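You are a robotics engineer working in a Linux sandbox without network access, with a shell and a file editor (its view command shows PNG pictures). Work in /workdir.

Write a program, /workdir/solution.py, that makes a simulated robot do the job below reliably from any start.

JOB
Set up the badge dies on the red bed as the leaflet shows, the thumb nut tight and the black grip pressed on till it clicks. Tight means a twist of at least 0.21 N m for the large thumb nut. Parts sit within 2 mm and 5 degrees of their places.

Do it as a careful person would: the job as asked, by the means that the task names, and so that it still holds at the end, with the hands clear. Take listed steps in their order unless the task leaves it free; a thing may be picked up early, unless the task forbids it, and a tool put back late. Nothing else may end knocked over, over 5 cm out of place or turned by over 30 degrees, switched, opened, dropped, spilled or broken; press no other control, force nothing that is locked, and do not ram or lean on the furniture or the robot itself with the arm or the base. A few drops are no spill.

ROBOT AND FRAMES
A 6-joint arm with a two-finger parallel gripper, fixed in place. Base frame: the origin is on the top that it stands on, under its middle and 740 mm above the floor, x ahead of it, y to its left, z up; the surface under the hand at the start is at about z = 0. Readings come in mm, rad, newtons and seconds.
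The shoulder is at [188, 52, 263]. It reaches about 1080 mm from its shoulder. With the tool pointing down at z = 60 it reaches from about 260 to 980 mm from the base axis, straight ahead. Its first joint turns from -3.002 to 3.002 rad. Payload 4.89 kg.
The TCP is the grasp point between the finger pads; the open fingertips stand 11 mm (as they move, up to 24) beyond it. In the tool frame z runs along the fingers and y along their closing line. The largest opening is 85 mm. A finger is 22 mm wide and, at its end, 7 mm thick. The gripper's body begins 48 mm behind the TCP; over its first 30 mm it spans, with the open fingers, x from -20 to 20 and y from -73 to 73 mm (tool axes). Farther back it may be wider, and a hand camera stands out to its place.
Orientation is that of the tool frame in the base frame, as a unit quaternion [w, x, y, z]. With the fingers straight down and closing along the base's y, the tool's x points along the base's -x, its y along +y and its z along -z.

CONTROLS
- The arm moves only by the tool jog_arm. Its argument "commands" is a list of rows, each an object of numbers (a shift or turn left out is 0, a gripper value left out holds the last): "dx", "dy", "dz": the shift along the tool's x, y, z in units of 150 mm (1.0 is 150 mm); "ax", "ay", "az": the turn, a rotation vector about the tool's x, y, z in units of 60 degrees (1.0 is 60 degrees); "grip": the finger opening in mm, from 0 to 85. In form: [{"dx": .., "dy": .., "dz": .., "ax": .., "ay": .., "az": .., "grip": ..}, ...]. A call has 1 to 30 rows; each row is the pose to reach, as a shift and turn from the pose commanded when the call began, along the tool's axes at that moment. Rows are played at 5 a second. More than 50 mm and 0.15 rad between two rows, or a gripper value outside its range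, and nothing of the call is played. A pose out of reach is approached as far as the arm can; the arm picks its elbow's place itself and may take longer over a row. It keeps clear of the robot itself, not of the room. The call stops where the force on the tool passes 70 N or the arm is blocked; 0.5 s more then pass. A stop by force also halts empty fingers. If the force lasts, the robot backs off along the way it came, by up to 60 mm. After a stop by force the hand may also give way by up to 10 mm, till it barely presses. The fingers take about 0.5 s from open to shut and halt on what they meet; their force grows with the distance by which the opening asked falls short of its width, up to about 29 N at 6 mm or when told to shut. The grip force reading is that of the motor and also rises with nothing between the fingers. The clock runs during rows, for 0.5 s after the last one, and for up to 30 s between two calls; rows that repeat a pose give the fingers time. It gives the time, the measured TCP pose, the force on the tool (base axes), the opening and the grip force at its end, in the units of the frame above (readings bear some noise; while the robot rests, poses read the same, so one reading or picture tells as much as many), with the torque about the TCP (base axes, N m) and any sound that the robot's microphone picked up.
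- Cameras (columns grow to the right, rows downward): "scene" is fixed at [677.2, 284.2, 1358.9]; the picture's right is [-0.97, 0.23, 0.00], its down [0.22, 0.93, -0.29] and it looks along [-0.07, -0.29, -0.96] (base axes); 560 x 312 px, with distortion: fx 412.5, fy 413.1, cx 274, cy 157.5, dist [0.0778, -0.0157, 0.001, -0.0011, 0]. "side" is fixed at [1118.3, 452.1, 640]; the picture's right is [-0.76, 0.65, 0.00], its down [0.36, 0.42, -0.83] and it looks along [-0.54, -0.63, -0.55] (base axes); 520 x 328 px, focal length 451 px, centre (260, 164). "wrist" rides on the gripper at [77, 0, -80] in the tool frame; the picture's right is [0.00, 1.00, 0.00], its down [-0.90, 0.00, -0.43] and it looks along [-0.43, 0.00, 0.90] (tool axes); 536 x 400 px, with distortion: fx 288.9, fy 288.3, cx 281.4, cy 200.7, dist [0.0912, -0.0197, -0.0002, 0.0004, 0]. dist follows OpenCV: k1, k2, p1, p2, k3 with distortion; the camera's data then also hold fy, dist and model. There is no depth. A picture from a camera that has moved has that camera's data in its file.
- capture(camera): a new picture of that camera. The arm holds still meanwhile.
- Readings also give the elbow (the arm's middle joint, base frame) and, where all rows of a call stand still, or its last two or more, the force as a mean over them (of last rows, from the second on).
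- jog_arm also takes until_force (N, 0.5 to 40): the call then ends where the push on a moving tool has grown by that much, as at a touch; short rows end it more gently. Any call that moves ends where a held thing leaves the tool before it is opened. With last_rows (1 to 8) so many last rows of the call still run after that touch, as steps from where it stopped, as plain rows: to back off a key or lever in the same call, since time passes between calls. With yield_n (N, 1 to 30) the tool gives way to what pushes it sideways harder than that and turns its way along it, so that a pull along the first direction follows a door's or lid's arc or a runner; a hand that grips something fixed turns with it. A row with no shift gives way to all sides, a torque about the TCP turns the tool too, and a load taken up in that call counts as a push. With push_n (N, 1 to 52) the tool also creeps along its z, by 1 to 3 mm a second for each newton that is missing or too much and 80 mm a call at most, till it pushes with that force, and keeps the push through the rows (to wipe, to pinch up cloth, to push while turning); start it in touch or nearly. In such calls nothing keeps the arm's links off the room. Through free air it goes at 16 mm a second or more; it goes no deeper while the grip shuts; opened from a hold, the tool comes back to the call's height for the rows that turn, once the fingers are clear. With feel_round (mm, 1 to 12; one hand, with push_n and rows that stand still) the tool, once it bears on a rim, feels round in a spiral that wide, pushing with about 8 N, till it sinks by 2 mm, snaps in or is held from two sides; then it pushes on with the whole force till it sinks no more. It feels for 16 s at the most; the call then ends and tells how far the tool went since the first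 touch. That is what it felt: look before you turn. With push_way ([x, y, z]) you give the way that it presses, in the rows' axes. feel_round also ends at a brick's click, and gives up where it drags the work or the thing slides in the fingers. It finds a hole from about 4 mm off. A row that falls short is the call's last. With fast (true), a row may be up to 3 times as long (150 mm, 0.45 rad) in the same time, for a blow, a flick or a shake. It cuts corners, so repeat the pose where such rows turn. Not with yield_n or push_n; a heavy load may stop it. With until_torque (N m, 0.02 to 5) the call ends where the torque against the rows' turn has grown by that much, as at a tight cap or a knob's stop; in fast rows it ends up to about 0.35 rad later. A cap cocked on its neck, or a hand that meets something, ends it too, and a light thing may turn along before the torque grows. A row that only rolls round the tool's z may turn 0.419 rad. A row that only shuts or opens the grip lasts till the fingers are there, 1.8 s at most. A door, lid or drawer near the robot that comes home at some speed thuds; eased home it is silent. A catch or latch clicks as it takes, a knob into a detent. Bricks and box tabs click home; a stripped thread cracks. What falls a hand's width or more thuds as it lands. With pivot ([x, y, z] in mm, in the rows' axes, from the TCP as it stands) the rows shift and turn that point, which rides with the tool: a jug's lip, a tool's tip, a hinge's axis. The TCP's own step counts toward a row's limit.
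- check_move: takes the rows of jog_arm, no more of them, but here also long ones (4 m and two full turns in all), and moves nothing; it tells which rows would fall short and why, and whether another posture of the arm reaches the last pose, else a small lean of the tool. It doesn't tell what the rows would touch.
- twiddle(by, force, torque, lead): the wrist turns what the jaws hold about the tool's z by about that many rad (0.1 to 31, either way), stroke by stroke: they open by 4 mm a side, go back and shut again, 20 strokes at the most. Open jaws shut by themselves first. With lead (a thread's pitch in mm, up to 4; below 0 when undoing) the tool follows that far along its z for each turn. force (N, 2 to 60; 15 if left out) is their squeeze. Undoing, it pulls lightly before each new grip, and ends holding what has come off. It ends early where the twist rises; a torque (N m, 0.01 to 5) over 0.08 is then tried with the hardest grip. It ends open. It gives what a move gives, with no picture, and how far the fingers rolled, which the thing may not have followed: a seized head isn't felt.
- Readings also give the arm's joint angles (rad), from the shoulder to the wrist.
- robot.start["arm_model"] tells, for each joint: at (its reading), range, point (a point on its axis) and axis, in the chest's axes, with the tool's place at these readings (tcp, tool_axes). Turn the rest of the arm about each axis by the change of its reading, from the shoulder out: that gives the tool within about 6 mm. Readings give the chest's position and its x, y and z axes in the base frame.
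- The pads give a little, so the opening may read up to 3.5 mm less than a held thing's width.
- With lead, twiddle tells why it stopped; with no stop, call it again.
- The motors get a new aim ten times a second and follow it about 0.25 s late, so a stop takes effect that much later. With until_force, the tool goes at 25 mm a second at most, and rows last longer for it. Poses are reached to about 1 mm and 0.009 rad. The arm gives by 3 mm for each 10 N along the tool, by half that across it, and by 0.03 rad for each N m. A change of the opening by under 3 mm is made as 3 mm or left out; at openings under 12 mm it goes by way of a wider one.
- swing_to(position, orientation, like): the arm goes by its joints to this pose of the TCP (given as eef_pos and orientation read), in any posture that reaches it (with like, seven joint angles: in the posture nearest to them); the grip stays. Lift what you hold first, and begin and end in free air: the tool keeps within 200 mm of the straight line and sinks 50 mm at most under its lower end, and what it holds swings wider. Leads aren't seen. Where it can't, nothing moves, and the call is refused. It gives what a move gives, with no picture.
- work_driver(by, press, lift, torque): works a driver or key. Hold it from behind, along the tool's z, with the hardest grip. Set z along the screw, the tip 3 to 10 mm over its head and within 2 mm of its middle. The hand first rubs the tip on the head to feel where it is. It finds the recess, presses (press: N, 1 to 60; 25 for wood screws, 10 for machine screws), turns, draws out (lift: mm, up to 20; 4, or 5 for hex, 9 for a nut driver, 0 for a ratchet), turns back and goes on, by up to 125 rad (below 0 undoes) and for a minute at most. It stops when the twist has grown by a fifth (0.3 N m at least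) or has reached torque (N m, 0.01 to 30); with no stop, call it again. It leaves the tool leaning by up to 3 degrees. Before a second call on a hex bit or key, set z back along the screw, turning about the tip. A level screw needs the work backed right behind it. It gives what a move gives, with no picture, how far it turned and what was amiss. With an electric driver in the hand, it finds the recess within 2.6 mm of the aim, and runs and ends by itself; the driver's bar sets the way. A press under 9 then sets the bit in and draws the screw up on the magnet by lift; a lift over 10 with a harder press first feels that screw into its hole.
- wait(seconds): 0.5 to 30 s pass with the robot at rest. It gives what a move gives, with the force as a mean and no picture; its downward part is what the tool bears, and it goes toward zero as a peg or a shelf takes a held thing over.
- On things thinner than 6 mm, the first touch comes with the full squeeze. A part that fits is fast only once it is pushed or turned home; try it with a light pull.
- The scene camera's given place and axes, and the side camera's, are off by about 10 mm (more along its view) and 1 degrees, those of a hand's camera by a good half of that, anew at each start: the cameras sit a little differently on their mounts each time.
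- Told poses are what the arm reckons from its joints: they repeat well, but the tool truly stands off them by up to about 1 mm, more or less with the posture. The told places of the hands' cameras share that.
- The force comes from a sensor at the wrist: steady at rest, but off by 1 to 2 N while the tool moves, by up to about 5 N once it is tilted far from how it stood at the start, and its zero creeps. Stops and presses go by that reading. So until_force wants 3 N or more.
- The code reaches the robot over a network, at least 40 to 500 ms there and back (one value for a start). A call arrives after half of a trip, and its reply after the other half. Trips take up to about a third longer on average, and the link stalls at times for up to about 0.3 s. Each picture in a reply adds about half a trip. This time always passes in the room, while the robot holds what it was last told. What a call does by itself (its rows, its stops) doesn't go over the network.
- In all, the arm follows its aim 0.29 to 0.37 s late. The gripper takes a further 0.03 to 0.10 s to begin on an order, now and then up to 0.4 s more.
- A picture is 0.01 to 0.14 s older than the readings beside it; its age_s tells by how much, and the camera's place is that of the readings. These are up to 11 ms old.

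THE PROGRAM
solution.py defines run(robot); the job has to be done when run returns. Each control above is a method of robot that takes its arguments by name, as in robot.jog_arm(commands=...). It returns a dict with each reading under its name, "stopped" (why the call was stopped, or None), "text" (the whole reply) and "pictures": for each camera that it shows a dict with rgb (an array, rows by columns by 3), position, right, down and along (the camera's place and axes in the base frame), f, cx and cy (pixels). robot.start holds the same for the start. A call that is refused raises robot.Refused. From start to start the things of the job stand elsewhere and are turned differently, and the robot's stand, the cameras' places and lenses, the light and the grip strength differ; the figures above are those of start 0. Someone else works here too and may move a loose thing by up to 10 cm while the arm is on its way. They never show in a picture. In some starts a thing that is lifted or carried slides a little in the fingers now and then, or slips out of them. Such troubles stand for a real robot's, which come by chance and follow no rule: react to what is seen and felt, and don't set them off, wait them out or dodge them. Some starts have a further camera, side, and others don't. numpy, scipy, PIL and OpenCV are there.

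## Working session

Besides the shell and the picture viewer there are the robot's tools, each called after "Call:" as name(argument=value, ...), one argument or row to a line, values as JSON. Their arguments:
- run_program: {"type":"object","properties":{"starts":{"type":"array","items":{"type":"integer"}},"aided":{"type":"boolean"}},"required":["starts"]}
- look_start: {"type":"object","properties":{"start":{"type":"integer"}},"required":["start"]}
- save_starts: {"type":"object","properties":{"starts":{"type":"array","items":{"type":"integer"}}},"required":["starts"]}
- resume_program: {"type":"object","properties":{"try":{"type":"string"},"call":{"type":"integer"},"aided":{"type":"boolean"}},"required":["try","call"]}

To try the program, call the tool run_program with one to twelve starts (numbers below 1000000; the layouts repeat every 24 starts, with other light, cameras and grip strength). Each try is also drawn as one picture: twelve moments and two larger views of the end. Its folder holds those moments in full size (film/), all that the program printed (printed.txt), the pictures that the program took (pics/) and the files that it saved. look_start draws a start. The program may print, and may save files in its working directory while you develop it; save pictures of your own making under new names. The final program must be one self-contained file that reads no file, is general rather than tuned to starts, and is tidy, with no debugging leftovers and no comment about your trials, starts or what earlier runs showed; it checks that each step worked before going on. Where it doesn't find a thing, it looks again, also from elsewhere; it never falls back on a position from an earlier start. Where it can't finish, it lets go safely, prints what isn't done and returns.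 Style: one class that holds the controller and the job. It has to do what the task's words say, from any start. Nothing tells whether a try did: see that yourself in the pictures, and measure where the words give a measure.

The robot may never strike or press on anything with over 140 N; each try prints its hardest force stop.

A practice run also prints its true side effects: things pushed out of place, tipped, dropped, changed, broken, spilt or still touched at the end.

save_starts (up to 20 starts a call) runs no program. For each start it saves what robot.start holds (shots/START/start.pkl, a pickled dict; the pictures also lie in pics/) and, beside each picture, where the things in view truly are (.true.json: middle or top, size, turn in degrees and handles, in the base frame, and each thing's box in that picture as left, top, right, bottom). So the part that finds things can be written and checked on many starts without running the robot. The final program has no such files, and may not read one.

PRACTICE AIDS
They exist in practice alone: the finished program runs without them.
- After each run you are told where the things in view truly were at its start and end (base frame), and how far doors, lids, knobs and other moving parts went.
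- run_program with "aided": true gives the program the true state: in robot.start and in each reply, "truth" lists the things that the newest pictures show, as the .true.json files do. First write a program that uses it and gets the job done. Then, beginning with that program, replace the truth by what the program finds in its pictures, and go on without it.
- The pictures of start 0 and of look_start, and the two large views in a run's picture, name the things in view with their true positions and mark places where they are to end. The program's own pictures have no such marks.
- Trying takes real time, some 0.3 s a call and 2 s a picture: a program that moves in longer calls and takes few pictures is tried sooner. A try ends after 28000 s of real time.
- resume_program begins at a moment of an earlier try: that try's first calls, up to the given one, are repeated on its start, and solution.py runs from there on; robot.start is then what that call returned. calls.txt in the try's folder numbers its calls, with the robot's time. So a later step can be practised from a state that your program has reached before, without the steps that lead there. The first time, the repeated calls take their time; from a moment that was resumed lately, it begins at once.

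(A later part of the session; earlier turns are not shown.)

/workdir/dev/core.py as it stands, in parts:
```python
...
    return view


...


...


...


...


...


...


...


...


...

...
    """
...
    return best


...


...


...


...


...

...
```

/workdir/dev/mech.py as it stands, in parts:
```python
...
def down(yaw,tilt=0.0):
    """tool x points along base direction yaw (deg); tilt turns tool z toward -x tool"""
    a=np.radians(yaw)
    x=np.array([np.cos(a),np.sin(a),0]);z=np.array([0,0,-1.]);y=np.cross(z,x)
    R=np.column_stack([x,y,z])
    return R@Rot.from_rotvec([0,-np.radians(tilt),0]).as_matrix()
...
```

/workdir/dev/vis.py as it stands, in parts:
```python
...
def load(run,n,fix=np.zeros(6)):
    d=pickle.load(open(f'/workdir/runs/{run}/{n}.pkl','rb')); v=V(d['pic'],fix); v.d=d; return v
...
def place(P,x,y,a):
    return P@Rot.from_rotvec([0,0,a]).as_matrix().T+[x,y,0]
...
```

```bash
cd /workdir/dev; cat > p1_head.py <<'E'
"""Sets up the badge dies on the red bed, step by step as the leaflet shows.

Lengths are in mm and angles in rad. The hand camera is calibrated on the bed's outline; each part
is found by its colour and outline, measured again in the fingers, fitted by feel and then checked.
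"""
from types import SimpleNamespace as Record

import cv2
import numpy as np
from scipy.optimize import least_squares
from scipy.spatial.transform import Rotation

UP = np.array([0.0, 0.0, 1.0])

# The arm: link lengths, and the sideways offset of the wrist from the first joint.
UPPER_ARM, FOREARM, WRIST_LINK, HAND, WRIST_OFFSET = 425.0, 392.0, 100.0, 242.0, 134.0
SPAN_LIMITS = (175.0, 800.0)
ROLL_LIMIT = 2.95
CAMERA_PLACE = np.array([77.0, 0.0, -80.0])
SURVEY_HEIGHT = 325.0

# The bed. Its frame has the origin under the stud and x toward the grip's end.
BED_LENGTH, BED_WIDTH, BED_TOP, BED_FILLET, BED_MIDDLE = 224.0, 83.6, 16.0, 2.0, 12.2
STUD_TOP = np.array([0.0, 0.0, 45.5])
PIN_TOP = np.array([27.0, 12.0, 25.5])
ASSEMBLY_TOP = 55.0

# The leaflet: its width, how far back its top edge leans, its height and the depth of its stand.
LEAFLET_WIDTH, LEAFLET_LEAN, LEAFLET_HEIGHT, LEAFLET_DEPTH = 424.0, 134.0, 265.0, 195.0

E
cat > p2_geom.py <<'E'

def turned(angle):
    """The rotation by an angle about the vertical."""
    c, s = np.cos(angle), np.sin(angle)
    return np.array([[c, -s, 0.0], [s, c, 0.0], [0.0, 0.0, 1.0]])


def rotation(vector):
    return Rotation.from_rotvec(vector).as_matrix()


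def rotation_vector(matrix):
    return Rotation.from_matrix(matrix).as_rotvec()


def wrapped(angle):
    return (angle + np.pi) % (2 * np.pi) - np.pi


def unit(vectors):
    return vectors / (np.linalg.norm(vectors, axis=-1, keepdims=True) + 1e-12)


def level(point, z=0.0):
    return np.array([point[0], point[1], z], float)


def apart(a, b):
    """The horizontal distance between two points."""
    return float(np.hypot(a[0] - b[0], a[1] - b[1]))


def frame(place, axes=None):
    return Record(place=np.array(place, float), axes=np.eye(3) if axes is None else axes)


def to_world(pose, points):
    return np.asarray(points, float) @ pose.axes.T + pose.place


def to_local(pose, points):
    return (np.asarray(points, float) - pose.place) @ pose.axes


def heading(pose):
    return float(np.arctan2(pose.axes[1, 0], pose.axes[0, 0]))


def tool_pose(place, yaw, tilt=0.0):
    """Fingers down, the camera's side toward yaw, the fingers then tilted away from that side."""
    axes = turned(yaw) @ np.diag([1.0, -1.0, -1.0]) @ rotation([0.0, -tilt, 0.0])
    return Record(place=np.array(place, float), axes=axes, yaw=yaw, tilt=tilt)


def shifted(pose, shift):
    return tool_pose(pose.place + shift, pose.yaw, pose.tilt)


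def between(a, b, share):
    return tool_pose(a.place + (b.place - a.place) * share, a.yaw + (b.yaw - a.yaw) * share,
                     a.tilt + (b.tilt - a.tilt) * share)


def in_steps(a, b, step, turn_step=0.135):
    """Evenly spaced tool poses after a, up to and with b."""
    count = max(np.linalg.norm(b.place - a.place) / step,
                np.hypot(b.yaw - a.yaw, b.tilt - a.tilt) / turn_step, 1)
    count = int(np.ceil(count))
    return [between(a, b, (i + 1) / count) for i in range(count)]


def fingertip(gap):
    """How far the fingertips stand beyond the TCP at this opening."""
    return float(np.interp(gap, [0, 22, 30, 46, 60, 85], [24.4, 24.1, 23.7, 21.7, 19.2, 11.0]))


def hand_spheres(gap):
    """Spheres (x, y, z, radius; tool frame) that cover the fingers, the gripper and its camera."""
    tip, half = fingertip(gap), gap / 2
    side = [(x, half + 3.5, tip - 3.5, 4.5) for x in (-7, 0, 7)]
    side += [(x, half + 6, tip - 20, 8) for x in (-5, 5)]
    side += [(0, half + 13, tip - 42, 15), (0, min(half + 14, 50), -55, 25)]
    middle = [(0, 0, z, 45) for z in (-95, -140, -190)] + [(77, 0, -90, 35)]
    return np.array(side + [(x, -y, z, r) for x, y, z, r in side] + middle, float)


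def block(pose, length, width, top, radius=0.0):
    """An upright obstacle: a rectangle, grown by a radius."""
    return Record(pose=pose, half=np.array([length, width]) / 2, top=top, radius=radius)


def distance_across(obstacle, points):
    outside = np.maximum(np.abs(to_local(obstacle.pose, points)[..., :2]) - obstacle.half, 0)
    return np.linalg.norm(outside, axis=-1) - obstacle.radius


def distance_to_block(obstacle, points):
    across = np.maximum(distance_across(obstacle, points), 0)
    return np.hypot(across, np.maximum(points[..., 2] - obstacle.top, 0))


def distance_to_leaflet(leaflet, points):
    """The leaflet's frame lies in the middle of its foot, with y toward its back."""
    local = to_local(leaflet, points)
    section, face = local[:, 1:], np.array([LEAFLET_LEAN, LEAFLET_HEIGHT])
    nearest = np.clip(section @ face / (face @ face), 0, 1)[:, None] * face
    gap = np.linalg.norm(section - nearest, axis=1)
    behind = section[:, 0] * LEAFLET_HEIGHT > section[:, 1] * LEAFLET_LEAN
    gap[behind & (section[:, 1] < LEAFLET_HEIGHT)] = 0
    return np.hypot(gap, np.maximum(np.abs(local[:, 0]) - LEAFLET_WIDTH / 2, 0))

E
cat > p3_view.py <<'E'

def make_view(picture, mount=np.zeros(6)):
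    """A picture with its camera's pose and lens, and its colours relative to the wooden top."""
    u, _, v = np.linalg.svd(np.column_stack([picture[k] for k in ("right", "down", "along")]))
    rgb = np.asarray(picture["rgb"], np.float32)
    view = Record(told=frame(picture["position"], u @ v), rgb=rgb,
                  focal=np.array([picture["f"], picture.get("fy", picture["f"])]),
                  centre=np.array([picture["cx"], picture["cy"]]),
                  dist=np.array(picture.get("dist", np.zeros(5)), float),
                  clear=np.ones(rgb.shape[:2], np.float32))
    logs = np.log(cv2.GaussianBlur(rgb, (0, 0), 0.6) + 8)
    tones = np.dstack([logs[..., 0] - logs[..., 1], logs[..., 2] - logs[..., 1], logs[..., 1]])
    red, blue, light = tones.transpose(2, 0, 1)
    wooden = (red > 0.05) & (red < 0.5) & (blue < -0.2) & (blue > -0.8) & (light > 4.2)
    wood = np.median(tones[wooden] if wooden.mean() > 0.02 else tones.reshape(-1, 3), axis=0)
    view.tones = tones - wood
    remount(view, mount)
    return view


def remount(view, mount):
    """Corrects the told camera pose by a shift and a turn in the camera's own axes."""
    view.place = to_world(view.told, mount[:3])
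    view.axes = view.told.axes @ rotation(mount[3:])


def project(view, points):
    """The pixels of points; those far outside the field of view come out off the picture."""
    local = to_local(view, points)
    depth = np.maximum(local[..., 2], 1e-3)
    x, y = np.clip(local[..., 0] / depth, -1.6, 1.6), np.clip(local[..., 1] / depth, -1.6, 1.6)
    k1, k2, p1, p2, k3 = view.dist
    r = x * x + y * y
    gain = 1 + r * (k1 + r * (k2 + r * k3))
    bent = [x * gain + 2 * p1 * x * y + p2 * (r + 2 * x * x),
            y * gain + 2 * p2 * x * y + p1 * (r + 2 * y * y)]
    return np.stack(bent, -1) * view.focal + view.centre


def sample(image, pixels, interpolation=cv2.INTER_LINEAR):
    """An image's values at a 2-D array of pixels, zero off the picture."""
    pixels = pixels.astype(np.float32)
    return cv2.remap(image, pixels[..., 0], pixels[..., 1], interpolation)


def mask_hand(view, tool, gap):
    """Marks what the fingers and their links hide in a picture of the hand camera."""
    tip, half = fingertip(gap), gap / 2
    stations = [(11.5, half - 0.3, half + 8, tip + 0.5), (12.5, half - 0.3, half + 15, tip - 20),
                (14, half - 0.3, half + 24, tip - 39), (21, 0.6 * half, 75, -45)]
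    for side in (-1, 1):
        for pair in zip(stations, stations[1:]):
            corners = [(sx * x, side * y, z) for x, inner, outer, z in pair
                       for sx in (-1, 1) for y in (inner, outer)]
            pixels = project(view, to_world(tool, corners))
            cv2.fillConvexPoly(view.clear, cv2.convexHull(np.int32(np.round(pixels))), 0)
    view.clear[:3] = view.clear[-3:] = view.clear[:, :3] = view.clear[:, -3:] = 0


def ramp(values, low, high):
    """Rises from 0 at low to 1 at high, whichever of the two is greater."""
    return np.clip((values - low) / (high - low), 0, 1).astype(np.float32)


def colour_match(view, colour):
    """How well each pixel matches a named colour, from 0 to 1."""
    red, blue, light = view.tones.transpose(2, 0, 1)
    if colour == "red":
        return ramp(red + blue, 0.3, 0.55) * ramp(red, -0.05, 0.1)
    neutral = ramp(blue, 0.1, 0.25) * ramp(red, 0.0, -0.1)
    if colour == "white":
        return neutral * ramp(light, -0.1, 0.15)
    return neutral


def grid_around(centre, reach, cell):
    """A level grid of points about a centre: rows along y, columns along x."""
    ticks = np.arange(-round(reach / cell), round(reach / cell) + 1) * cell
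    x, y = np.meshgrid(ticks, ticks)
    return np.dstack([x, y, 0 * x]) + centre


def seen_from_above(views, colour, grid):
    """The views' mean colour match on a grid, and where any of them sees the grid."""
    total, weight = 0.0, 0.0
    for view in views:
        pixels = project(view, grid)
        clear = sample(view.clear, pixels)
        total = total + clear * sample(colour_match(view, colour), pixels)
        weight = weight + clear
    return total / (weight + 1e-6), np.minimum(weight, 1)


def best_patch(image, grid, inside, around, angles, allowed=True):
    """Where a rectangle holds a colour and the rest of a larger one lacks it: (score, pose).

    The rectangles are given as (half length, least y, greatest y) in the pose's frame.
    """
    cell = grid[0, 1, 0] - grid[0, 0, 0]
    spots = grid_around(np.zeros(3), np.hypot(around[0], np.abs(around[1:]).max()) + cell, cell)
    best = (-1.0, None)
    for angle in angles:
        x, y, _ = (spots @ turned(angle)).transpose(2, 0, 1)
        inner, outer = (ramp(np.minimum(half - abs(x), np.minimum(y - low, high - y)),
                             -cell / 2, cell / 2) for half, low, high in (inside, around))
        kernel = inner / inner.sum() - (outer - inner) / (outer - inner).sum()
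        scores = cv2.filter2D(image, -1, kernel, borderType=cv2.BORDER_CONSTANT) * allowed
        index = np.unravel_index(scores.argmax(), scores.shape)
        if scores[index] > best[0]:
            best = (float(scores[index]), frame(grid[index], turned(angle)))
    return best


def edge_profiles(view, image, points, tangents, reach):
    """An image's slope across a projected outline, at offsets of up to reach pixels."""
    pixels = project(view, points)
    along = unit(project(view, points + 0.3 * tangents) - pixels)
    normals = np.column_stack([-along[:, 1], along[:, 0]])
    offsets = np.arange(-reach - 0.75, reach + 0.76, 0.25)
    lines = pixels[:, None] + offsets[None, :, None] * normals[:, None]
    values = sum(sample(image, lines + k * along[:, None], cv2.INTER_CUBIC) for k in (-0.8, 0, 0.8))
    values = values.reshape(*lines.shape[:2], -1) / 3
    clear = sample(view.clear, lines)[:, 2:-2] > 0.99
    return Record(pixels=pixels, normals=normals, offsets=offsets[2:-2], clear=clear,
                  slopes=(values[:, 4:] - values[:, :-4]) * clear[..., None])


def nearest_edges(profiles, strength, reach):
    """The strongest nearby peak of each profile: its pixel and its strength."""
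    peaks = np.zeros_like(strength)
    middle = strength[:, 1:-1]
    peaks[:, 1:-1] = middle * ((middle >= strength[:, 2:]) & (middle >= strength[:, :-2])
                               & profiles.clear[:, 2:] & profiles.clear[:, :-2])
    index = (peaks * np.exp(-0.5 * (profiles.offsets / reach) ** 2)).argmax(1)
    rows, index = np.arange(len(index)), np.clip(index, 1, strength.shape[1] - 2)
    before, at, after = (strength[rows, index + k] for k in (-1, 0, 1))
    fine = np.clip(0.5 * (after - before) / (2 * at - before - after + 1e-6), -1, 1)
    offsets = profiles.offsets[index] + 0.25 * fine
    return profiles.pixels + offsets[:, None] * profiles.normals, peaks[rows, index]


def rectangle_edges(length, width, z, skip=0.0):
    """Points and outward normals along a rectangle, without the middle of its short sides."""
    long = np.arange(-length / 2 + 5, length / 2 - 4, 4.0)
    short = np.linspace(-width / 2 + 4, width / 2 - 4, 25)
    short = short[abs(short) >= skip]
    points, normals = [], []
    for side in (-1, 1):
        points += [(x, side * width / 2, z) for x in long]
        points += [(side * length / 2, y, z) for y in short]
        normals += [(0, side, 0)] * len(long) + [(side, 0, 0)] * len(short)
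    return np.array(points, float), np.array(normals, float)


def bed_outline(view, middle):
    """The bed's rounded top edges as a camera sees them, and which of them face away from it."""
    points, normals = rectangle_edges(BED_LENGTH - 2 * BED_FILLET, BED_WIDTH - 2 * BED_FILLET,
                                      BED_TOP - BED_FILLET, skip=15)
    points, normals = to_world(middle, points), normals @ middle.axes.T
    tangents, rays = np.cross(UP, normals), points - view.place
    grazing = unit(np.cross(rays, tangents))
    return points + BED_FILLET * grazing, tangents, (rays * normals).sum(1) > 0


def fit_bed_and_mount(views, middle):
    """Fits the bed's pose and the hand camera's offset on its mount to several views at once."""
    def apply(values):
        for view in views:
            remount(view, values[:6])
        return frame(level(values[6:8]), turned(values[8]))

    def misses(values):
        bed = apply(values)
        parts = [((project(view, bed_outline(view, bed)[0][used]) - pixels) * normals).sum(1)
                 for view, (used, pixels, normals) in zip(views, edges)]
        return np.concatenate(parts + [values[:6] / [8, 8, 8, 0.02, 0.02, 0.02]])

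    values = np.r_[np.zeros(6), middle.place[:2], heading(middle)]
    for reach in (36, 20, 8, 4, 2):
        bed, edges = apply(values), []
        for view in views:
            points, tangents, far = bed_outline(view, bed)
            image = (view.rgb @ np.float32([1, -1.5, 0.4]) if reach < 10
                     else 80 * colour_match(view, "red"))
            profiles = edge_profiles(view, image, points, tangents, reach)
            pixels, strength = nearest_edges(profiles, -profiles.slopes[..., 0], reach)
            used = far & (strength > 6)
            edges.append((used, pixels[used], profiles.normals[used]))
        fit = least_squares(misses, values, loss="cauchy", f_scale=reach / 5, x_scale="jac",
                            max_nfev=20)
        values = fit.x
    agreeing = np.count_nonzero(abs(fit.fun) < 0.6) / len(views)
    return apply(values), values[:6], agreeing

E
cat > p4_motion.py <<'E'

class BadgeDieSetter:
    """The arm's controller and the job."""

    def __init__(self, robot):
        self.robot = robot
        self.shoulder = (np.array(robot.start["chest position"], float)
                         + robot.start["arm_model"]["point"][0])
        self.mount = np.zeros(6)
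        self.bed = None
        self.leaflet = None
        self.loose = {}
        self.held = None
        self.done = []
        self.note(robot.start)
        self.adopt_measured_pose()

    # Readings and plain moves

    def note(self, reply):
        w, x, y, z = reply["orientation"]
        self.tool = frame(reply["eef_pos"], Rotation.from_quat([x, y, z, w]).as_matrix())
        self.gap = reply["finger_gap"]
        self.reply = reply
        return reply

    def adopt_measured_pose(self):
        """Takes the measured pose as the commanded one, after a call that ended on its own."""
        self.aim = frame(self.tool.place, self.tool.axes)
        joints, axes = self.reply["joint angles"], self.tool.axes
        rough = np.pi + joints[0] - joints[-1]
        yaw = rough + wrapped(np.arctan2(axes[0, 1], -axes[1, 1]) - rough)
        self.pose = tool_pose(self.tool.place, yaw, float(np.arcsin(-axes[2, 0])))

    def rows(self, poses, grip=None):
        rows = []
        for pose in poses:
            shift = to_local(self.aim, pose.place) / 150
            turn = rotation_vector(self.aim.axes.T @ pose.axes) / np.radians(60)
            rows.append(dict(zip(("dx", "dy", "dz", "ax", "ay", "az"),
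                                 map(float, np.r_[shift, turn]))))
            if grip is not None:
                rows[-1]["grip"] = float(grip)
        return rows

    def follow(self, poses, grip=None, **options):
        """Runs through tool poses; returns why the arm stopped on the way, or None."""
        for first in range(0, len(poses), 22):
            chunk = poses[first:first + 22]
            reply = self.note(self.robot.jog_arm(commands=self.rows(chunk, grip), **options))
            goal = chunk[-1]
            miss = self.tool.place - goal.place
            if reply["stopped"] or np.linalg.norm(miss) > 10:
                self.adopt_measured_pose()
                return reply["stopped"] or "the arm fell short"
            # The arm lands within a step of the commanded pose, so only the mean miss is drift.
            drift = rotation(0.3 * rotation_vector(self.tool.axes @ goal.axes.T))
            self.aim, self.pose = frame(goal.place + 0.3 * miss, drift @ goal.axes), goal
        return None

    def move(self, pose, step=30.0, grip=None, **options):
        return self.follow(in_steps(self.pose, pose, step) + [pose], grip, **options)

    def settle(self, pose, tolerance=0.55):
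        """Repeats the approach to a pose till the measured one agrees with it."""
        for _ in range(4):
            slant = np.linalg.norm(rotation_vector(self.tool.axes @ pose.axes.T))
            miss = self.tool.place - pose.place
            if np.hypot(*miss[:2]) < tolerance and abs(miss[2]) < 1.0 and slant < 0.011:
                return
            self.move(pose)

    def set_grip(self, gap):
        self.note(self.robot.jog_arm(commands=[{"grip": float(gap)}]))

    # Planning

    def posture(self, pose):
        """The arm's span, its last joint's angle and spheres on its links at a tool pose."""
        wrist = pose.place - HAND * pose.axes[:, 2] - self.shoulder
        bearing = (np.arctan2(wrist[1], wrist[0])
                   - np.arcsin(min(WRIST_OFFSET / np.hypot(*wrist[:2]), 1)))
        left = turned(bearing)[:, 1]
        knuckle = wrist - WRIST_LINK * unit(np.cross(pose.axes[:, 2], left)) - WRIST_OFFSET * left
        span = np.linalg.norm(knuckle)
        along = np.clip((span ** 2 + UPPER_ARM ** 2 - FOREARM ** 2) / (2 * span), 0, UPPER_ARM)
        elbow = (along * knuckle + np.sqrt(UPPER_ARM ** 2 - along ** 2)
                 * np.cross(knuckle, left)) / span
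        centres = [elbow + (knuckle - elbow) * share for share in np.linspace(0, 1, 7)]
        centres += [knuckle + WRIST_OFFSET * left * share for share in (-0.1, 0.5, 1)] + [wrist]
        rough = np.pi + bearing - pose.yaw
        roll = rough + wrapped(np.arctan2(left @ pose.axes[:, 0], left @ pose.axes[:, 1]) - rough)
        return Record(span=span * np.sign(knuckle @ turned(bearing)[:, 0]), roll=roll,
                      centres=np.array(centres) + self.shoulder, radius=50.0)

    def facing(self, place, yaw, tilt=0.0):
        """A tool pose, its yaw shifted by whole turns into the last joint's range."""
        roll = self.posture(tool_pose(place, yaw, tilt)).roll
        return tool_pose(place, yaw + roll - wrapped(roll), tilt)

    def room(self, pose, gap):
        """The least margin that a pose leaves to the leaflet and the arm's limits."""
        arm = self.posture(pose)
        margins = [15 + arm.span - SPAN_LIMITS[0], 15 + SPAN_LIMITS[1] - arm.span,
                   15 + 300 * (ROLL_LIMIT - abs(arm.roll))]
        if min(margins) < 15:
            return min(margins) - 100
        if self.leaflet is None:
            return 100.0
        hand = hand_spheres(gap)
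        return min((distance_to_leaflet(self.leaflet, to_world(pose, hand[:, :3]))
                    - hand[:, 3]).min(),
                   distance_to_leaflet(self.leaflet, arm.centres).min() - arm.radius)

    def bed_blocks(self):
        middle = frame(to_world(self.bed, [BED_MIDDLE, 0, 0]), self.bed.axes)
        return [block(middle, BED_LENGTH, BED_WIDTH, BED_TOP),
                block(middle, BED_LENGTH + 44, 24, 9.0),
                block(middle, 216 if self.done else 44, 48, ASSEMBLY_TOP)]

    def route(self, goal, via, gap):
        """Tool poses to a goal: straight up, across at a height that clears all, straight down."""
        corners = np.array([self.pose.place] + via + [goal.place])[:, :2]
        lengths = np.r_[0, np.cumsum(np.linalg.norm(np.diff(corners, axis=0), axis=1) + 1e-6)]
        count = int(np.ceil(max(lengths[-1] / (25 if self.held else 36), 1,
                                np.hypot(goal.yaw - self.pose.yaw, goal.tilt - self.pose.tilt)
                                / 0.135)))
        across = []
        for share in np.linspace(0, 1, count + 1):
            pose = between(self.pose, goal, share)
            pose.place[:2] = [np.interp(share * lengths[-1], lengths, c) for c in corners.T]
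            pose.place[2] = max(pose.place[2], self.least_height(pose, gap))
            across.append(pose)
        poses = [self.pose]
        for pose in [across[0]] + across + [across[-1], goal]:
            poses += in_steps(poses[-1], pose, 25 if pose.place[2] < 100 and self.held else 44)
        return poses[1:] + [goal]

    def least_height(self, pose, gap):
        """How high the TCP has to travel at a spot: low over the table, higher near the bed."""
        if self.leaflet is None:
            return LEAFLET_HEIGHT + 45
        if self.held is None:
            return ASSEMBLY_TOP + 15 + fingertip(gap)
        near = distance_across(self.bed_blocks()[-1], pose.place) - self.held.radius
        return self.held.hang + float(np.interp(near, [35, 75], [ASSEMBLY_TOP + 6, 34]))

    def travel(self, goal, grip=None):
        """Goes to a pose by the shortest route that keeps clear; returns why it stopped, or None."""
        gap = self.gap if grip is None else max(grip, self.gap)
        detours = [[]]
        if self.bed is not None:
            feet = [to_world(self.bed, [np.clip(to_local(self.bed, pose.place)[0], -150, 300), 0, 0])
                    for pose in (self.pose, goal)]
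            detours += [feet[:1], feet[1:], feet, [self.bed.place]]
        wanted = min(25, self.room(self.pose, gap) - 1, self.room(goal, gap) - 1)
        best = (-np.inf, None)
        for via in detours:
            poses = self.route(goal, via, gap)
            room = min(self.room(pose, gap) for pose in poses)
            if room > best[0]:
                best = (room, poses)
            if room >= wanted:
                break
        return self.follow(best[1], grip)

    def viewpoint(self, target, height, slant, yaws, tilts=(0.0, -0.25, 0.25, 0.5)):
        """The handiest pose that puts the camera at a height, seeing a point at a slant."""
        options = []
        for tilt in tilts:
            for yaw in yaws:
                for extra in (0.0, 0.25, 0.5):
                    if not -0.06 < slant + extra - tilt < 0.6:
                        continue
                    back = (height - target[2]) * np.tan(slant + extra)
                    camera = level(target, height) + back * turned(yaw)[:, 0]
                    pose = self.facing(camera - tool_pose(UP, yaw, tilt).axes @ CAMERA_PLACE,
                                       yaw, tilt)
                    cost = (max(0, 35 - self.room(pose, 85)) / 5 + 4 * extra + 2 * abs(tilt)
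                            + 0.5 * abs(wrapped(yaw - yaws[0])) + 0.1 * abs(pose.yaw - self.pose.yaw))
                    options.append((cost, pose))
        return min(options, key=lambda option: option[0])[1]

    # Looking

    def look(self, camera="wrist"):
        reply = self.note(self.robot.capture(camera=camera))
        return self.view_of(reply, camera)

    def view_of(self, reply, camera):
        if camera != "wrist":
            return make_view(reply["pictures"][camera])
        view = make_view(reply["pictures"][camera], self.mount)
        view.tool = self.tool
        mask_hand(view, self.tool, self.gap)
        return view

    def look_at(self, target, height, slant, yaws):
        self.travel(self.viewpoint(target, height, slant, yaws))
        return self.look()

    def all_yaws(self, first):
        return first + np.radians([0, 30, -30, 60, -60, 90, -90, 120, -120, 150, -150, 180])

    def toward_base(self, point):
        """The yaw that puts the camera between the robot and a point."""
        return float(np.arctan2(*(self.shoulder - point)[1::-1]))

    def spot_bed(self, views, centre, reach, cell):
        grid = grid_around(level(centre, BED_TOP), reach, cell)
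        red, _ = seen_from_above(views, "red", grid)
        white, _ = seen_from_above(views, "white", grid)
        half = np.array([BED_LENGTH, -BED_WIDTH, BED_WIDTH]) / 2
        score, pose = best_patch(red, grid, half, half + [25, -25, 25],
                                 np.radians(np.arange(0, 180, 4)),
                                 1 - 0.8 * cv2.blur(white, (int(200 / cell),) * 2))
        return frame(level(pose.place), pose.axes) if score > 0.3 else None

    def find_bed(self):
        """Finds the bed roughly, in the fixed cameras or else by sweeping the hand's over the table."""
        self.travel(shifted(self.pose, UP * max(0, SURVEY_HEIGHT - self.pose.place[2])), grip=85)
        start = self.robot.start
        views = [self.view_of(start, name) for name in ("scene", "side") if name in start["pictures"]]
        hints = [self.spot_bed([view], self.shoulder, 1000, 6) for view in views]
        bearing = self.toward_base(self.pose.place) + np.pi
        spots = [hint.place for hint in hints if hint is not None]
        spots += [level(self.shoulder) + 550 * turned(bearing + turn)[:, 0] for turn in (0, 0.7, -0.7)]
        for spot in spots:
            views.append(self.look_at(spot, SURVEY_HEIGHT + 80, 0.2, [self.toward_base(spot)]))
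            middle = self.spot_bed(views[-1:], spot, 350, 3)
            if middle is not None:
                return middle, views
        raise RuntimeError("the red bed was not found")

    def find_leaflet(self, views, middle):
        """Finds the leaflet by its foot, where white paper meets the wooden top."""
        grid = grid_around(middle.place, 480, 3)
        paper, _ = seen_from_above(views, "white", grid)
        half, local, found = LEAFLET_WIDTH / 2, to_local(middle, grid), []
        for side in (1, -1):
            angles = heading(middle) + np.radians(np.arange(-30, 31, 1.5) + (0 if side > 0 else 180))
            found.append(best_patch(paper, grid, (half, 0, 15), (half + 60, -15, 15), angles,
                                    side * local[..., 1] > 70))
        return max(found, key=lambda option: option[0])

    def survey(self, middle, across=0.0):
        """Three overlapping pictures of the table along the bed, from above the leaflet's height."""
        spots = [to_world(middle, [along, across, 0]) for along in (-290, 0, 290)]
        spots.sort(key=lambda spot: apart(spot, self.shoulder))
        return [self.look_at(spot, SURVEY_HEIGHT + 80, 0.15, self.all_yaws(self.toward_base(spot)))
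                for spot in spots]

    def calibrate(self, middle):
        """Circles the bed to find its exact pose and how the hand camera sits on its mount."""
        views, home = [], self.toward_base(middle.place)
        home += wrapped(2 * (heading(middle) - home)) / 2
        rounds = ([(-2.3, 160, 0.3), (-1.2, 240, 0.4), (0, 160, 0.45), (1.2, 160, 0.25),
                   (2.3, 230, 0.3)], [(1.7, 200, 0.3), (0.6, 230, 0.2), (-0.6, 170, 0.3)])
        for stations in rounds:
            for turn, height, slant in stations:
                yaws = home + turn + np.array([0, 0.25, -0.25, 0.5, -0.5])
                views.append(self.look_at(level(middle.place, BED_TOP), height + BED_TOP, slant, yaws))
            fitted, self.mount, agreeing = fit_bed_and_mount(views, middle)
            if agreeing > 35:
                break
        else:
            raise RuntimeError("the bed's outline could not be measured")
        ends = [fitted.axes, fitted.axes @ turned(np.pi)]
        beds = [frame(fitted.place - BED_MIDDLE * axes[:, 0], axes) for axes in ends]
        tips = np.array([[STUD_TOP, PIN_TOP]])
        self.bed = min(beds, key=lambda bed: sum(
            sample(view.tones[..., 0], project(view, to_world(bed, tips))).sum() for view in views))
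        return views

    def get_bearings(self):
        middle, views = self.find_bed()
        overview = self.survey(middle)
        score, leaflet = self.find_leaflet(overview, middle)
        self.leaflet = leaflet
        close = self.calibrate(middle)
        for view in overview:
            remount(view, self.mount)
        score, self.leaflet = self.find_leaflet(overview + close, middle)
        self.score = score
        return overview, close
E
cat > dbg.py <<'E'


import pickle, time as _time
class Spy:
    def __init__(s, robot, save=True):
        s.r=robot; s.start=robot.start; s.Refused=robot.Refused; s.n=0; s.calls=0; s.truth={}; s.job=None; s.save=save; s.tag=''
        s.take(robot.start)
    def take(s,o):
        for t in o.get('truth') or []: s.truth[t['name']]=t
    def __getattr__(s,k):
        f=getattr(s.r,k)
        def g(**kw):
            o=f(**kw); s.calls+=1
            if k=='capture':
                s.take(o); s.n+=1
                if s.save:
                    import inspect
                    chain=[f.function for f in inspect.stack()[1:7]]
                    j=s.job
                    pickle.dump(dict(reply=o,camera=kw['camera'],chain=chain,tag=s.tag,call=s.calls,mount=j.mount,bed=j.bed,leaflet=j.leaflet,held=j.held,done=list(j.done)),open(f'v{s.n:03d}.pkl','wb'))
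            elif k!='check_move':
                heard=[l for l in o['text'].split('\n') if l.startswith('heard')]
                if heard or (o.get('stopped') and 'until_force' not in kw): print(f'   [{s.calls}] {k}',heard,o.get('stopped'),o['eef_pos'])
            return o
        return g
E
cat > collect.py <<'E'
def run(robot):
    spy=Spy(robot); j=BadgeDieSetter(spy); spy.job=j
    t=_time.process_time()
    j.get_bearings()
    L=spy.truth.get('leaflet')
    print('cpu',round(_time.process_time()-t,1),'mount',j.mount.round(3),'bed',j.bed.place.round(1),round(np.degrees(heading(j.bed)),2),'leaf',round(j.score,2),j.leaflet.place.round(),round(np.degrees(heading(j.leaflet))))
    if L:
        ya=np.radians(L['yaw']); print('   true leaf',(np.array(L['centre'][:2])+96.5*np.array([np.sin(ya),-np.cos(ya)])).round(),L['yaw'])
    spy.tag='scene'; j.look('scene')
    for n in ['die plate','nylon collar','large thumb nut','flat die','cupped die','blue die ring','green die ring','plate grip']:
        c=np.array(spy.truth[n]['centre']); spy.tag='above '+n
        j.look_at(c,190,0.08,j.all_yaws(j.toward_base(c))); c=np.array(spy.truth[n]['centre'])
        opts=[]
        for tilt in (0,.15,.3,.45,-.15,-.3,-.45):
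            for k,yaw in enumerate(j.all_yaws(j.toward_base(c))):
                p=j.facing(level(c,2*c[2]+16)-tool_pose(UP,yaw,tilt).axes[:,2]*20,yaw,tilt)
                opts.append((max(0,25-j.room(p,60))+10*abs(tilt)+0.05*k,p))
        cost,p=min(opts,key=lambda o:o[0]); spy.tag='hover '+n
        r=j.travel(p,grip=60); j.look()
        if p.tilt or r or cost>1: print(n,round(cost,1),p.tilt,r,np.round(j.tool.place-p.place,1),j.reply['joint angles'])
E
cat p1_head.py p2_geom.py p3_view.py p4_motion.py dbg.py collect.py > ../solution.py; cat p1_head.py p2_geom.py p3_view.py p4_motion.py > core.py
cat > t1.py <<'E'
from core import *
import pickle,time
for i in range(24):
    d=pickle.load(open(f'../shots/{i}/start.pkl','rb')); j=BadgeDieSetter(Record(start=d))
    a=j.posture(j.pose); out=[]
    for c in('scene','side'):
        b=j.spot_bed([j.view_of(d,c)],j.shoulder,1000,6); out.append(None if b is None else (b.place[:2].round().tolist(),round(np.degrees(heading(b)))))
    print(i,round(a.roll-d['joint angles'][-1],3),(a.centres[0]-d['elbow']).round(),out)
E
python3 t1.py
```

```text
0 0.001 [-6. -3. -0.] [([576.0, -144.0], 0), ([582.0, -150.0], 0)]
1 -0.001 [-6. -3. -0.] [([564.0, -258.0], 176), ([534.0, -264.0], 176)]
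2 -0.001 [-7. -2. -0.] [([522.0, -210.0], 176), ([552.0, -198.0], 176)]
3 -0.001 [-7. -1. -0.] [([534.0, -246.0], 176), ([540.0, -240.0], 176)]
4 -0.0 [-1. -7.  0.] [([546.0, -180.0], 0), ([558.0, -162.0], 0)]
5 0.002 [ 1. -7.  0.] [([576.0, -126.0], 4), ([594.0, -120.0], 4)]
6 0.0 [-7.  2. -1.] [([192.0, -564.0], 84), ([174.0, -564.0], 88)]
7 0.001 [-7.  0. -0.] [([540.0, -204.0], 4), ([504.0, -216.0], 4)]
8 0.001 [-7. -1. -0.] [([498.0, -204.0], 8), ([492.0, -192.0], 8)]
9 0.0 [-0. -6. -0.] [([582.0, -160.0], 4), ([582.0, -136.0], 4)]
10 0.0 [-6. -4.  1.] [([552.0, -283.0], 176), ([534.0, -301.0], 176)]
11 0.001 [-2. -6. -0.] [([564.0, -186.0], 0), ([552.0, -192.0], 0)]
12 0.001 [-6. -3. -0.] [([540.0, -108.0], 0), ([564.0, -132.0], 4)]
13 0.0 [ 0. -7. -0.] [([582.0, -138.0], 8), ([594.0, -120.0], 8)]
14 -0.001 [-6. -3. -0.] [([516.0, -270.0], 176), ([534.0, -282.0], 176)]
15 -0.0 [-2. -7. -0.] [([576.0, -192.0], 4), ([564.0, -198.0], 4)]
16 0.002 [-5. -4. -0.] [([546.0, -210.0], 4), ([552.0, -186.0], 4)]
17 -0.001 [-7. -1.  0.] [([480.0, -246.0], 0), ([528.0, -240.0], 0)]
18 -0.0 [-5. -6.  0.] [([582.0, -203.0], 4), ([594.0, -167.0], 8)]
19 -0.001 [-7. -2. -0.] [([528.0, -246.0], 176), ([510.0, -252.0], 176)]
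20 0.0 [-3. -6.  0.] [([570.0, -222.0], 4), ([576.0, -216.0], 4)]
21 0.001 [-4. -6.  0.] [([545.0, -150.0], 4), ([527.0, -186.0], 4)]
22 0.001 [-7. -3. -0.] [([540.0, -246.0], 0), ([534.0, -252.0], 0)]
23 0.002 [-6. -3. -0.] [([552.0, -168.0], 8), ([564.0, -186.0], 8)]
```

Call:
run_program(
  starts=[1,5,6,7,9,13],
  aided=true,
)

```text
start 1: the program crashed; ended at 7 s after 3 calls; force stops 0; side effects: none; picture: runs/010_start1/film.png
truly, at the start (base frame, mm): die plate middle [519.0, -381.0, 12.0], turned -15.0 degrees; nylon collar middle [806.0, -172.0, 6.0], turned 33.0 degrees; flat die middle [246.0, -287.0, 13.0], turned 112.0 degrees; blue die ring middle [714.0, -388.0, 8.0], turned 83.0 degrees; cupped die middle [914.0, -231.0, 13.0], turned 115.0 degrees; green die ring middle [324.0, -288.0, 8.0], turned -6.0 degrees; large thumb nut middle [803.0, -92.0, 8.0], turned 171.0 degrees; plate grip middle [250.0, -352.0, 13.0], turned 37.0 degrees; leaflet middle [427.0, -567.0, 133.0], turned 176.0 degrees
truly, at the end (base frame, mm): die plate middle [519.0, -381.0, 12.0], turned -15.0 degrees; nylon collar middle [806.0, -172.0, 6.0], turned 33.0 degrees; flat die middle [246.0, -287.0, 13.0], turned 112.0 degrees; blue die ring middle [714.0, -388.0, 8.0], turned 83.0 degrees; cupped die middle [914.0, -231.0, 13.0], turned 115.0 degrees; green die ring middle [324.0, -288.0, 8.0], turned -6.0 degrees; large thumb nut middle [803.0, -92.0, 8.0], turned 171.0 degrees; plate grip middle [250.0, -352.0, 13.0], turned 37.0 degrees; leaflet middle [427.0, -567.0, 133.0], turned 176.0 degrees
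Traceback (most recent call last):
  File "solution.py", line 649, in run
    j.get_bearings()
    ~~~~~~~~~~~~~~^^
  File "solution.py", line 611, in get_bearings
    middle, views = self.find_bed()
                    ~~~~~~~~~~~~~^^
  File "solution.py", line 564, in find_bed
    views.append(self.look_at(spot, SURVEY_HEIGHT + 80, 0.2, [self.toward_base(spot)]))
                 ~~~~~~~~~~~~^^^^^^^^^^^^^^^^^^^^^^^^^^^^^^^^^^^^^^^^^^^^^^^^^^^^^^^^^
  File "solution.py", line 535, in look_at
    return self.look()
           ~~~~~~~~~^^
  File "solution.py", line 522, in look
    reply = self.note(self.robot.capture(camera=camera))
  File "solution.py", line 356, in note
    w, x, y, z = reply["orientation"]
                 ~~~~~^^^^^^^^^^^^^^^
KeyError: 'orientation'

start 5: the program crashed; ended at 6 s after 3 calls; force stops 0; side effects: none; picture: runs/010_start5/film.png
truly, at the start (base frame, mm): die plate middle [624.0, -15.0, 12.0], turned -12.0 degrees; nylon collar middle [353.0, -137.0, 6.0], turned 106.0 degrees; flat die middle [882.0, -68.0, 13.0], turned -19.0 degrees; blue die ring middle [546.0, -274.0, 8.0], turned 133.0 degrees; cupped die middle [467.0, 26.0, 13.0], turned -11.0 degrees; green die ring middle [767.0, -266.0, 8.0], turned 0.0 degrees; large thumb nut middle [388.0, -300.0, 8.0], turned -42.0 degrees; plate grip middle [809.0, 15.0, 13.0], turned -161.0 degrees; leaflet middle [684.0, 198.0, 133.0], turned 5.0 degrees
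truly, at the end (base frame, mm): die plate middle [624.0, -15.0, 12.0], turned -12.0 degrees; nylon collar middle [353.0, -137.0, 6.0], turned 106.0 degrees; flat die middle [882.0, -68.0, 13.0], turned -19.0 degrees; blue die ring middle [546.0, -274.0, 8.0], turned 133.0 degrees; cupped die middle [467.0, 26.0, 13.0], turned -11.0 degrees; green die ring middle [767.0, -266.0, 8.0], turned 0.0 degrees; large thumb nut middle [388.0, -300.0, 8.0], turned -42.0 degrees; plate grip middle [809.0, 15.0, 13.0], turned -161.0 degrees; leaflet middle [684.0, 198.0, 133.0], turned 5.0 degrees
Traceback (most recent call last):
  File "solution.py", line 649, in run
    j.get_bearings()
    ~~~~~~~~~~~~~~^^
  File "solution.py", line 611, in get_bearings
    middle, views = self.find_bed()
                    ~~~~~~~~~~~~~^^
  File "solution.py", line 564, in find_bed
    views.append(self.look_at(spot, SURVEY_HEIGHT + 80, 0.2, [self.toward_base(spot)]))
                 ~~~~~~~~~~~~^^^^^^^^^^^^^^^^^^^^^^^^^^^^^^^^^^^^^^^^^^^^^^^^^^^^^^^^^
  File "solution.py", line 535, in look_at
    return self.look()
           ~~~~~~~~~^^
  File "solution.py", line 522, in look
    reply = self.note(self.robot.capture(camera=camera))
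  File "solution.py", line 356, in note
    w, x, y, z = reply["orientation"]
                 ~~~~~^^^^^^^^^^^^^^^
KeyError: 'orientation'

start 6: the program crashed; ended at 6 s after 3 calls; force stops 0; side effects: none; picture: runs/010_start6/film.png
truly, at the start (base frame, mm): die plate middle [286.0, -721.0, 12.0], turned -99.0 degrees; nylon collar middle [18.0, -381.0, 6.0], turned -154.0 degrees; flat die middle [189.0, -829.0, 13.0], turned -88.0 degrees; blue die ring middle [366.0, -281.0, 8.0], turned 156.0 degrees; cupped die middle [273.0, -391.0, 13.0], turned -14.0 degrees; green die ring middle [106.0, -514.0, 8.0], turned 108.0 degrees; large thumb nut middle [269.0, -287.0, 8.0], turned 33.0 degrees; plate grip middle [49.0, -756.0, 13.0], turned -136.0 degrees
truly, at the end (base frame, mm): die plate middle [286.0, -721.0, 12.0], turned -99.0 degrees; nylon collar middle [18.0, -381.0, 6.0], turned -154.0 degrees; flat die middle [189.0, -829.0, 13.0], turned -88.0 degrees; blue die ring middle [366.0, -281.0, 8.0], turned 156.0 degrees; cupped die middle [273.0, -391.0, 13.0], turned -14.0 degrees; green die ring middle [106.0, -514.0, 8.0], turned 108.0 degrees; large thumb nut middle [269.0, -287.0, 8.0], turned 33.0 degrees; plate grip middle [49.0, -756.0, 13.0], turned -136.0 degrees; leaflet middle [511.0, -536.0, 133.0], turned -94.0 degrees
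Traceback (most recent call last):
  File "solution.py", line 649, in run
    j.get_bearings()
    ~~~~~~~~~~~~~~^^
  File "solution.py", line 611, in get_bearings
    middle, views = self.find_bed()
                    ~~~~~~~~~~~~~^^
  File "solution.py", line 564, in find_bed
    views.append(self.look_at(spot, SURVEY_HEIGHT + 80, 0.2, [self.toward_base(spot)]))
                 ~~~~~~~~~~~~^^^^^^^^^^^^^^^^^^^^^^^^^^^^^^^^^^^^^^^^^^^^^^^^^^^^^^^^^
  File "solution.py", line 535, in look_at
    return self.look()
           ~~~~~~~~~^^
  File "solution.py", line 522, in look
    reply = self.note(self.robot.capture(camera=camera))
  File "solution.py", line 356, in note
    w, x, y, z = reply["orientation"]
                 ~~~~~^^^^^^^^^^^^^^^
KeyError: 'orientation'

start 7: the program crashed; ended at 7 s after 3 calls; force stops 0; side effects: none; picture: runs/010_start7/film.png
truly, at the start (base frame, mm): die plate middle [493.0, -336.0, 12.0], turned 167.0 degrees; nylon collar middle [671.0, -105.0, 6.0], turned 111.0 degrees; flat die middle [286.0, -392.0, 13.0], turned 131.0 degrees; blue die ring middle [781.0, -281.0, 8.0], turned -91.0 degrees; cupped die middle [847.0, -474.0, 13.0], turned -153.0 degrees; green die ring middle [247.0, -159.0, 8.0], turned -146.0 degrees; large thumb nut middle [660.0, -350.0, 8.0], turned 106.0 degrees; plate grip middle [485.0, -70.0, 13.0], turned 46.0 degrees; bead tube middle [-29.0, -468.0, 37.0], turned 164.0 degrees; paint bottle middle [-52.0, -588.0, 47.0], turned -152.0 degrees
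truly, at the end (base frame, mm): die plate middle [493.0, -336.0, 12.0], turned 167.0 degrees; nylon collar middle [671.0, -105.0, 6.0], turned 111.0 degrees; flat die middle [286.0, -392.0, 13.0], turned 131.0 degrees; blue die ring middle [781.0, -281.0, 8.0], turned -91.0 degrees; cupped die middle [847.0, -474.0, 13.0], turned -153.0 degrees; green die ring middle [247.0, -159.0, 8.0], turned -146.0 degrees; large thumb nut middle [660.0, -350.0, 8.0], turned 106.0 degrees; plate grip middle [485.0, -70.0, 13.0], turned 46.0 degrees; leaflet middle [577.0, -545.0, 133.0], turned -178.0 degrees
Traceback (most recent call last):
  File "solution.py", line 649, in run
    j.get_bearings()
    ~~~~~~~~~~~~~~^^
  File "solution.py", line 611, in get_bearings
    middle, views = self.find_bed()
                    ~~~~~~~~~~~~~^^
  File "solution.py", line 564, in find_bed
    views.append(self.look_at(spot, SURVEY_HEIGHT + 80, 0.2, [self.toward_base(spot)]))
                 ~~~~~~~~~~~~^^^^^^^^^^^^^^^^^^^^^^^^^^^^^^^^^^^^^^^^^^^^^^^^^^^^^^^^^
  File "solution.py", line 535, in look_at
    return self.look()
           ~~~~~~~~~^^
  File "solution.py", line 522, in look
    reply = self.note(self.robot.capture(camera=camera))
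  File "solution.py", line 356, in note
    w, x, y, z = reply["orientation"]
                 ~~~~~^^^^^^^^^^^^^^^
KeyError: 'orientation'

start 9: the program crashed; ended at 7 s after 3 calls; force stops 0; side effects: none; picture: runs/010_start9/film.png
truly, at the start (base frame, mm): die plate middle [646.0, -270.0, 12.0], turned -151.0 degrees; nylon collar middle [894.0, -174.0, 6.0], turned -68.0 degrees; flat die middle [323.0, -189.0, 13.0], turned 172.0 degrees; blue die ring middle [765.0, -142.0, 8.0], turned -97.0 degrees; cupped die middle [898.0, -290.0, 13.0], turned -24.0 degrees; green die ring middle [447.0, -296.0, 8.0], turned -61.0 degrees; large thumb nut middle [1019.0, -44.0, 8.0], turned 10.0 degrees; plate grip middle [345.0, -31.0, 13.0], turned 145.0 degrees
truly, at the end (base frame, mm): die plate middle [646.0, -270.0, 12.0], turned -151.0 degrees; nylon collar middle [894.0, -174.0, 6.0], turned -68.0 degrees; flat die middle [323.0, -189.0, 13.0], turned 172.0 degrees; blue die ring middle [765.0, -142.0, 8.0], turned -97.0 degrees; cupped die middle [898.0, -290.0, 13.0], turned -24.0 degrees; green die ring middle [447.0, -296.0, 8.0], turned -61.0 degrees; large thumb nut middle [1019.0, -44.0, 8.0], turned 10.0 degrees; plate grip middle [345.0, -31.0, 13.0], turned 145.0 degrees; leaflet middle [642.0, -453.0, 133.0], turned -174.0 degrees
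Traceback (most recent call last):
  File "solution.py", line 649, in run
    j.get_bearings()
    ~~~~~~~~~~~~~~^^
  File "solution.py", line 611, in get_bearings
    middle, views = self.find_bed()
                    ~~~~~~~~~~~~~^^
  File "solution.py", line 564, in find_bed
    views.append(self.look_at(spot, SURVEY_HEIGHT + 80, 0.2, [self.toward_base(spot)]))
                 ~~~~~~~~~~~~^^^^^^^^^^^^^^^^^^^^^^^^^^^^^^^^^^^^^^^^^^^^^^^^^^^^^^^^^
  File "solution.py", line 535, in look_at
    return self.look()
           ~~~~~~~~~^^
  File "solution.py", line 522, in look
    reply = self.note(self.robot.capture(camera=camera))
  File "solution.py", line 356, in note
    w, x, y, z = reply["orientation"]
                 ~~~~~^^^^^^^^^^^^^^^
KeyError: 'orientation'

start 13: the program crashed; ended at 6 s after 3 calls; force stops 0; side effects: none; picture: runs/010_start13/film.png
truly, at the start (base frame, mm): die plate middle [498.0, -247.0, 12.0], turned -20.0 degrees; nylon collar middle [622.0, -37.0, 6.0], turned -19.0 degrees; flat die middle [303.0, -182.0, 13.0], turned -126.0 degrees; blue die ring middle [700.0, -242.0, 8.0], turned 2.0 degrees; cupped die middle [844.0, -104.0, 13.0], turned -173.0 degrees; green die ring middle [413.0, 11.0, 8.0], turned 26.0 degrees; large thumb nut middle [767.0, -9.0, 8.0], turned 172.0 degrees; plate grip middle [269.0, -26.0, 13.0], turned 56.0 degrees
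truly, at the end (base frame, mm): die plate middle [498.0, -247.0, 12.0], turned -20.0 degrees; nylon collar middle [622.0, -37.0, 6.0], turned -19.0 degrees; flat die middle [303.0, -182.0, 13.0], turned -126.0 degrees; blue die ring middle [700.0, -242.0, 8.0], turned 2.0 degrees; cupped die middle [844.0, -104.0, 13.0], turned -173.0 degrees; green die ring middle [413.0, 11.0, 8.0], turned 26.0 degrees; large thumb nut middle [767.0, -9.0, 8.0], turned 172.0 degrees; plate grip middle [269.0, -26.0, 13.0], turned 56.0 degrees; leaflet middle [659.0, -447.0, 133.0], turned -175.0 degrees
Traceback (most recent call last):
  File "solution.py", line 649, in run
    j.get_bearings()
    ~~~~~~~~~~~~~~^^
  File "solution.py", line 611, in get_bearings
    middle, views = self.find_bed()
                    ~~~~~~~~~~~~~^^
  File "solution.py", line 564, in find_bed
    views.append(self.look_at(spot, SURVEY_HEIGHT + 80, 0.2, [self.toward_base(spot)]))
                 ~~~~~~~~~~~~^^^^^^^^^^^^^^^^^^^^^^^^^^^^^^^^^^^^^^^^^^^^^^^^^^^^^^^^^
  File "solution.py", line 535, in look_at
    return self.look()
           ~~~~~~~~~^^
  File "solution.py", line 522, in look
    reply = self.note(self.robot.capture(camera=camera))
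  File "solution.py", line 356, in note
    w, x, y, z = reply["orientation"]
                 ~~~~~^^^^^^^^^^^^^^^
KeyError: 'orientation'
```

```bash
cd /workdir/dev; python3 - <<'E'
s=open('p4_motion.py').read()
s=s.replace("""        reply = self.note(self.robot.capture(camera=camera))
        return self.view_of(reply, camera)""","""        return self.view_of(self.robot.capture(camera=camera), camera)""")
open('p4_motion.py','w').write(s)
s=open('dbg.py').read()
s=s.replace("import pickle, time as _time\n","import pickle, time as _time, builtins\n_log=open('log.txt','w')\ndef log(*a): builtins.print(*a,file=_log,flush=True)\n").replace("print(f'   [","log(f'   [").replace("held=j.held,","held=j.held,tool=j.tool,gap=j.gap,")
open('dbg.py','w').write(s)
s=open('collect.py').read().replace('print(','log(')
open('collect.py','w').write(s)
E
cat p1_head.py p2_geom.py p3_view.py p4_motion.py dbg.py collect.py > ../solution.py; cat p1_head.py p2_geom.py p3_view.py p4_motion.py > core.py
```

```text
(no output)
```

Call:
run_program(
  starts=[13],
  aided=true,
)

```text
start 13: the program ran to its end; ended at 90 s after 53 calls; force stops 0; side effects: none; picture: runs/011_start13/film.png
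truly, at the start (base frame, mm): die plate middle [498.0, -247.0, 12.0], turned -20.0 degrees; nylon collar middle [622.0, -37.0, 6.0], turned -19.0 degrees; flat die middle [303.0, -182.0, 13.0], turned -126.0 degrees; blue die ring middle [700.0, -242.0, 8.0], turned 2.0 degrees; cupped die middle [844.0, -104.0, 13.0], turned -173.0 degrees; green die ring middle [413.0, 11.0, 8.0], turned 26.0 degrees; large thumb nut middle [767.0, -9.0, 8.0], turned 172.0 degrees; plate grip middle [269.0, -26.0, 13.0], turned 56.0 degrees
truly, at the end (base frame, mm): die plate middle [498.0, -247.0, 12.0], turned -20.0 degrees; nylon collar middle [622.0, -37.0, 6.0], turned -19.0 degrees; flat die middle [303.0, -182.0, 13.0], turned -126.0 degrees; blue die ring middle [700.0, -242.0, 8.0], turned 2.0 degrees; cupped die middle [844.0, -104.0, 13.0], turned -173.0 degrees; green die ring middle [413.0, 11.0, 8.0], turned 26.0 degrees; large thumb nut middle [767.0, -9.0, 8.0], turned 172.0 degrees; plate grip middle [269.0, -26.0, 13.0], turned 56.0 degrees
```

```bash
cd /workdir; cat runs/011_start13/log.txt
```

```text
cpu 2.8 mount [-1.912e+00 -3.024e+00  9.684e+00 -8.000e-03 -1.500e-02  7.000e-03] bed [ 594.4 -129.7    0. ] -173.43 leaf 0.82 [ 651. -357.    0.] -175
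   true leaf [ 651. -351.] -175.0
plate grip 4.5 -0.45 None [-0.2  0.1  0.2] [-0.548, 0.145, 0.0, 2.625, 2.356, 1.752, -0.384]
```

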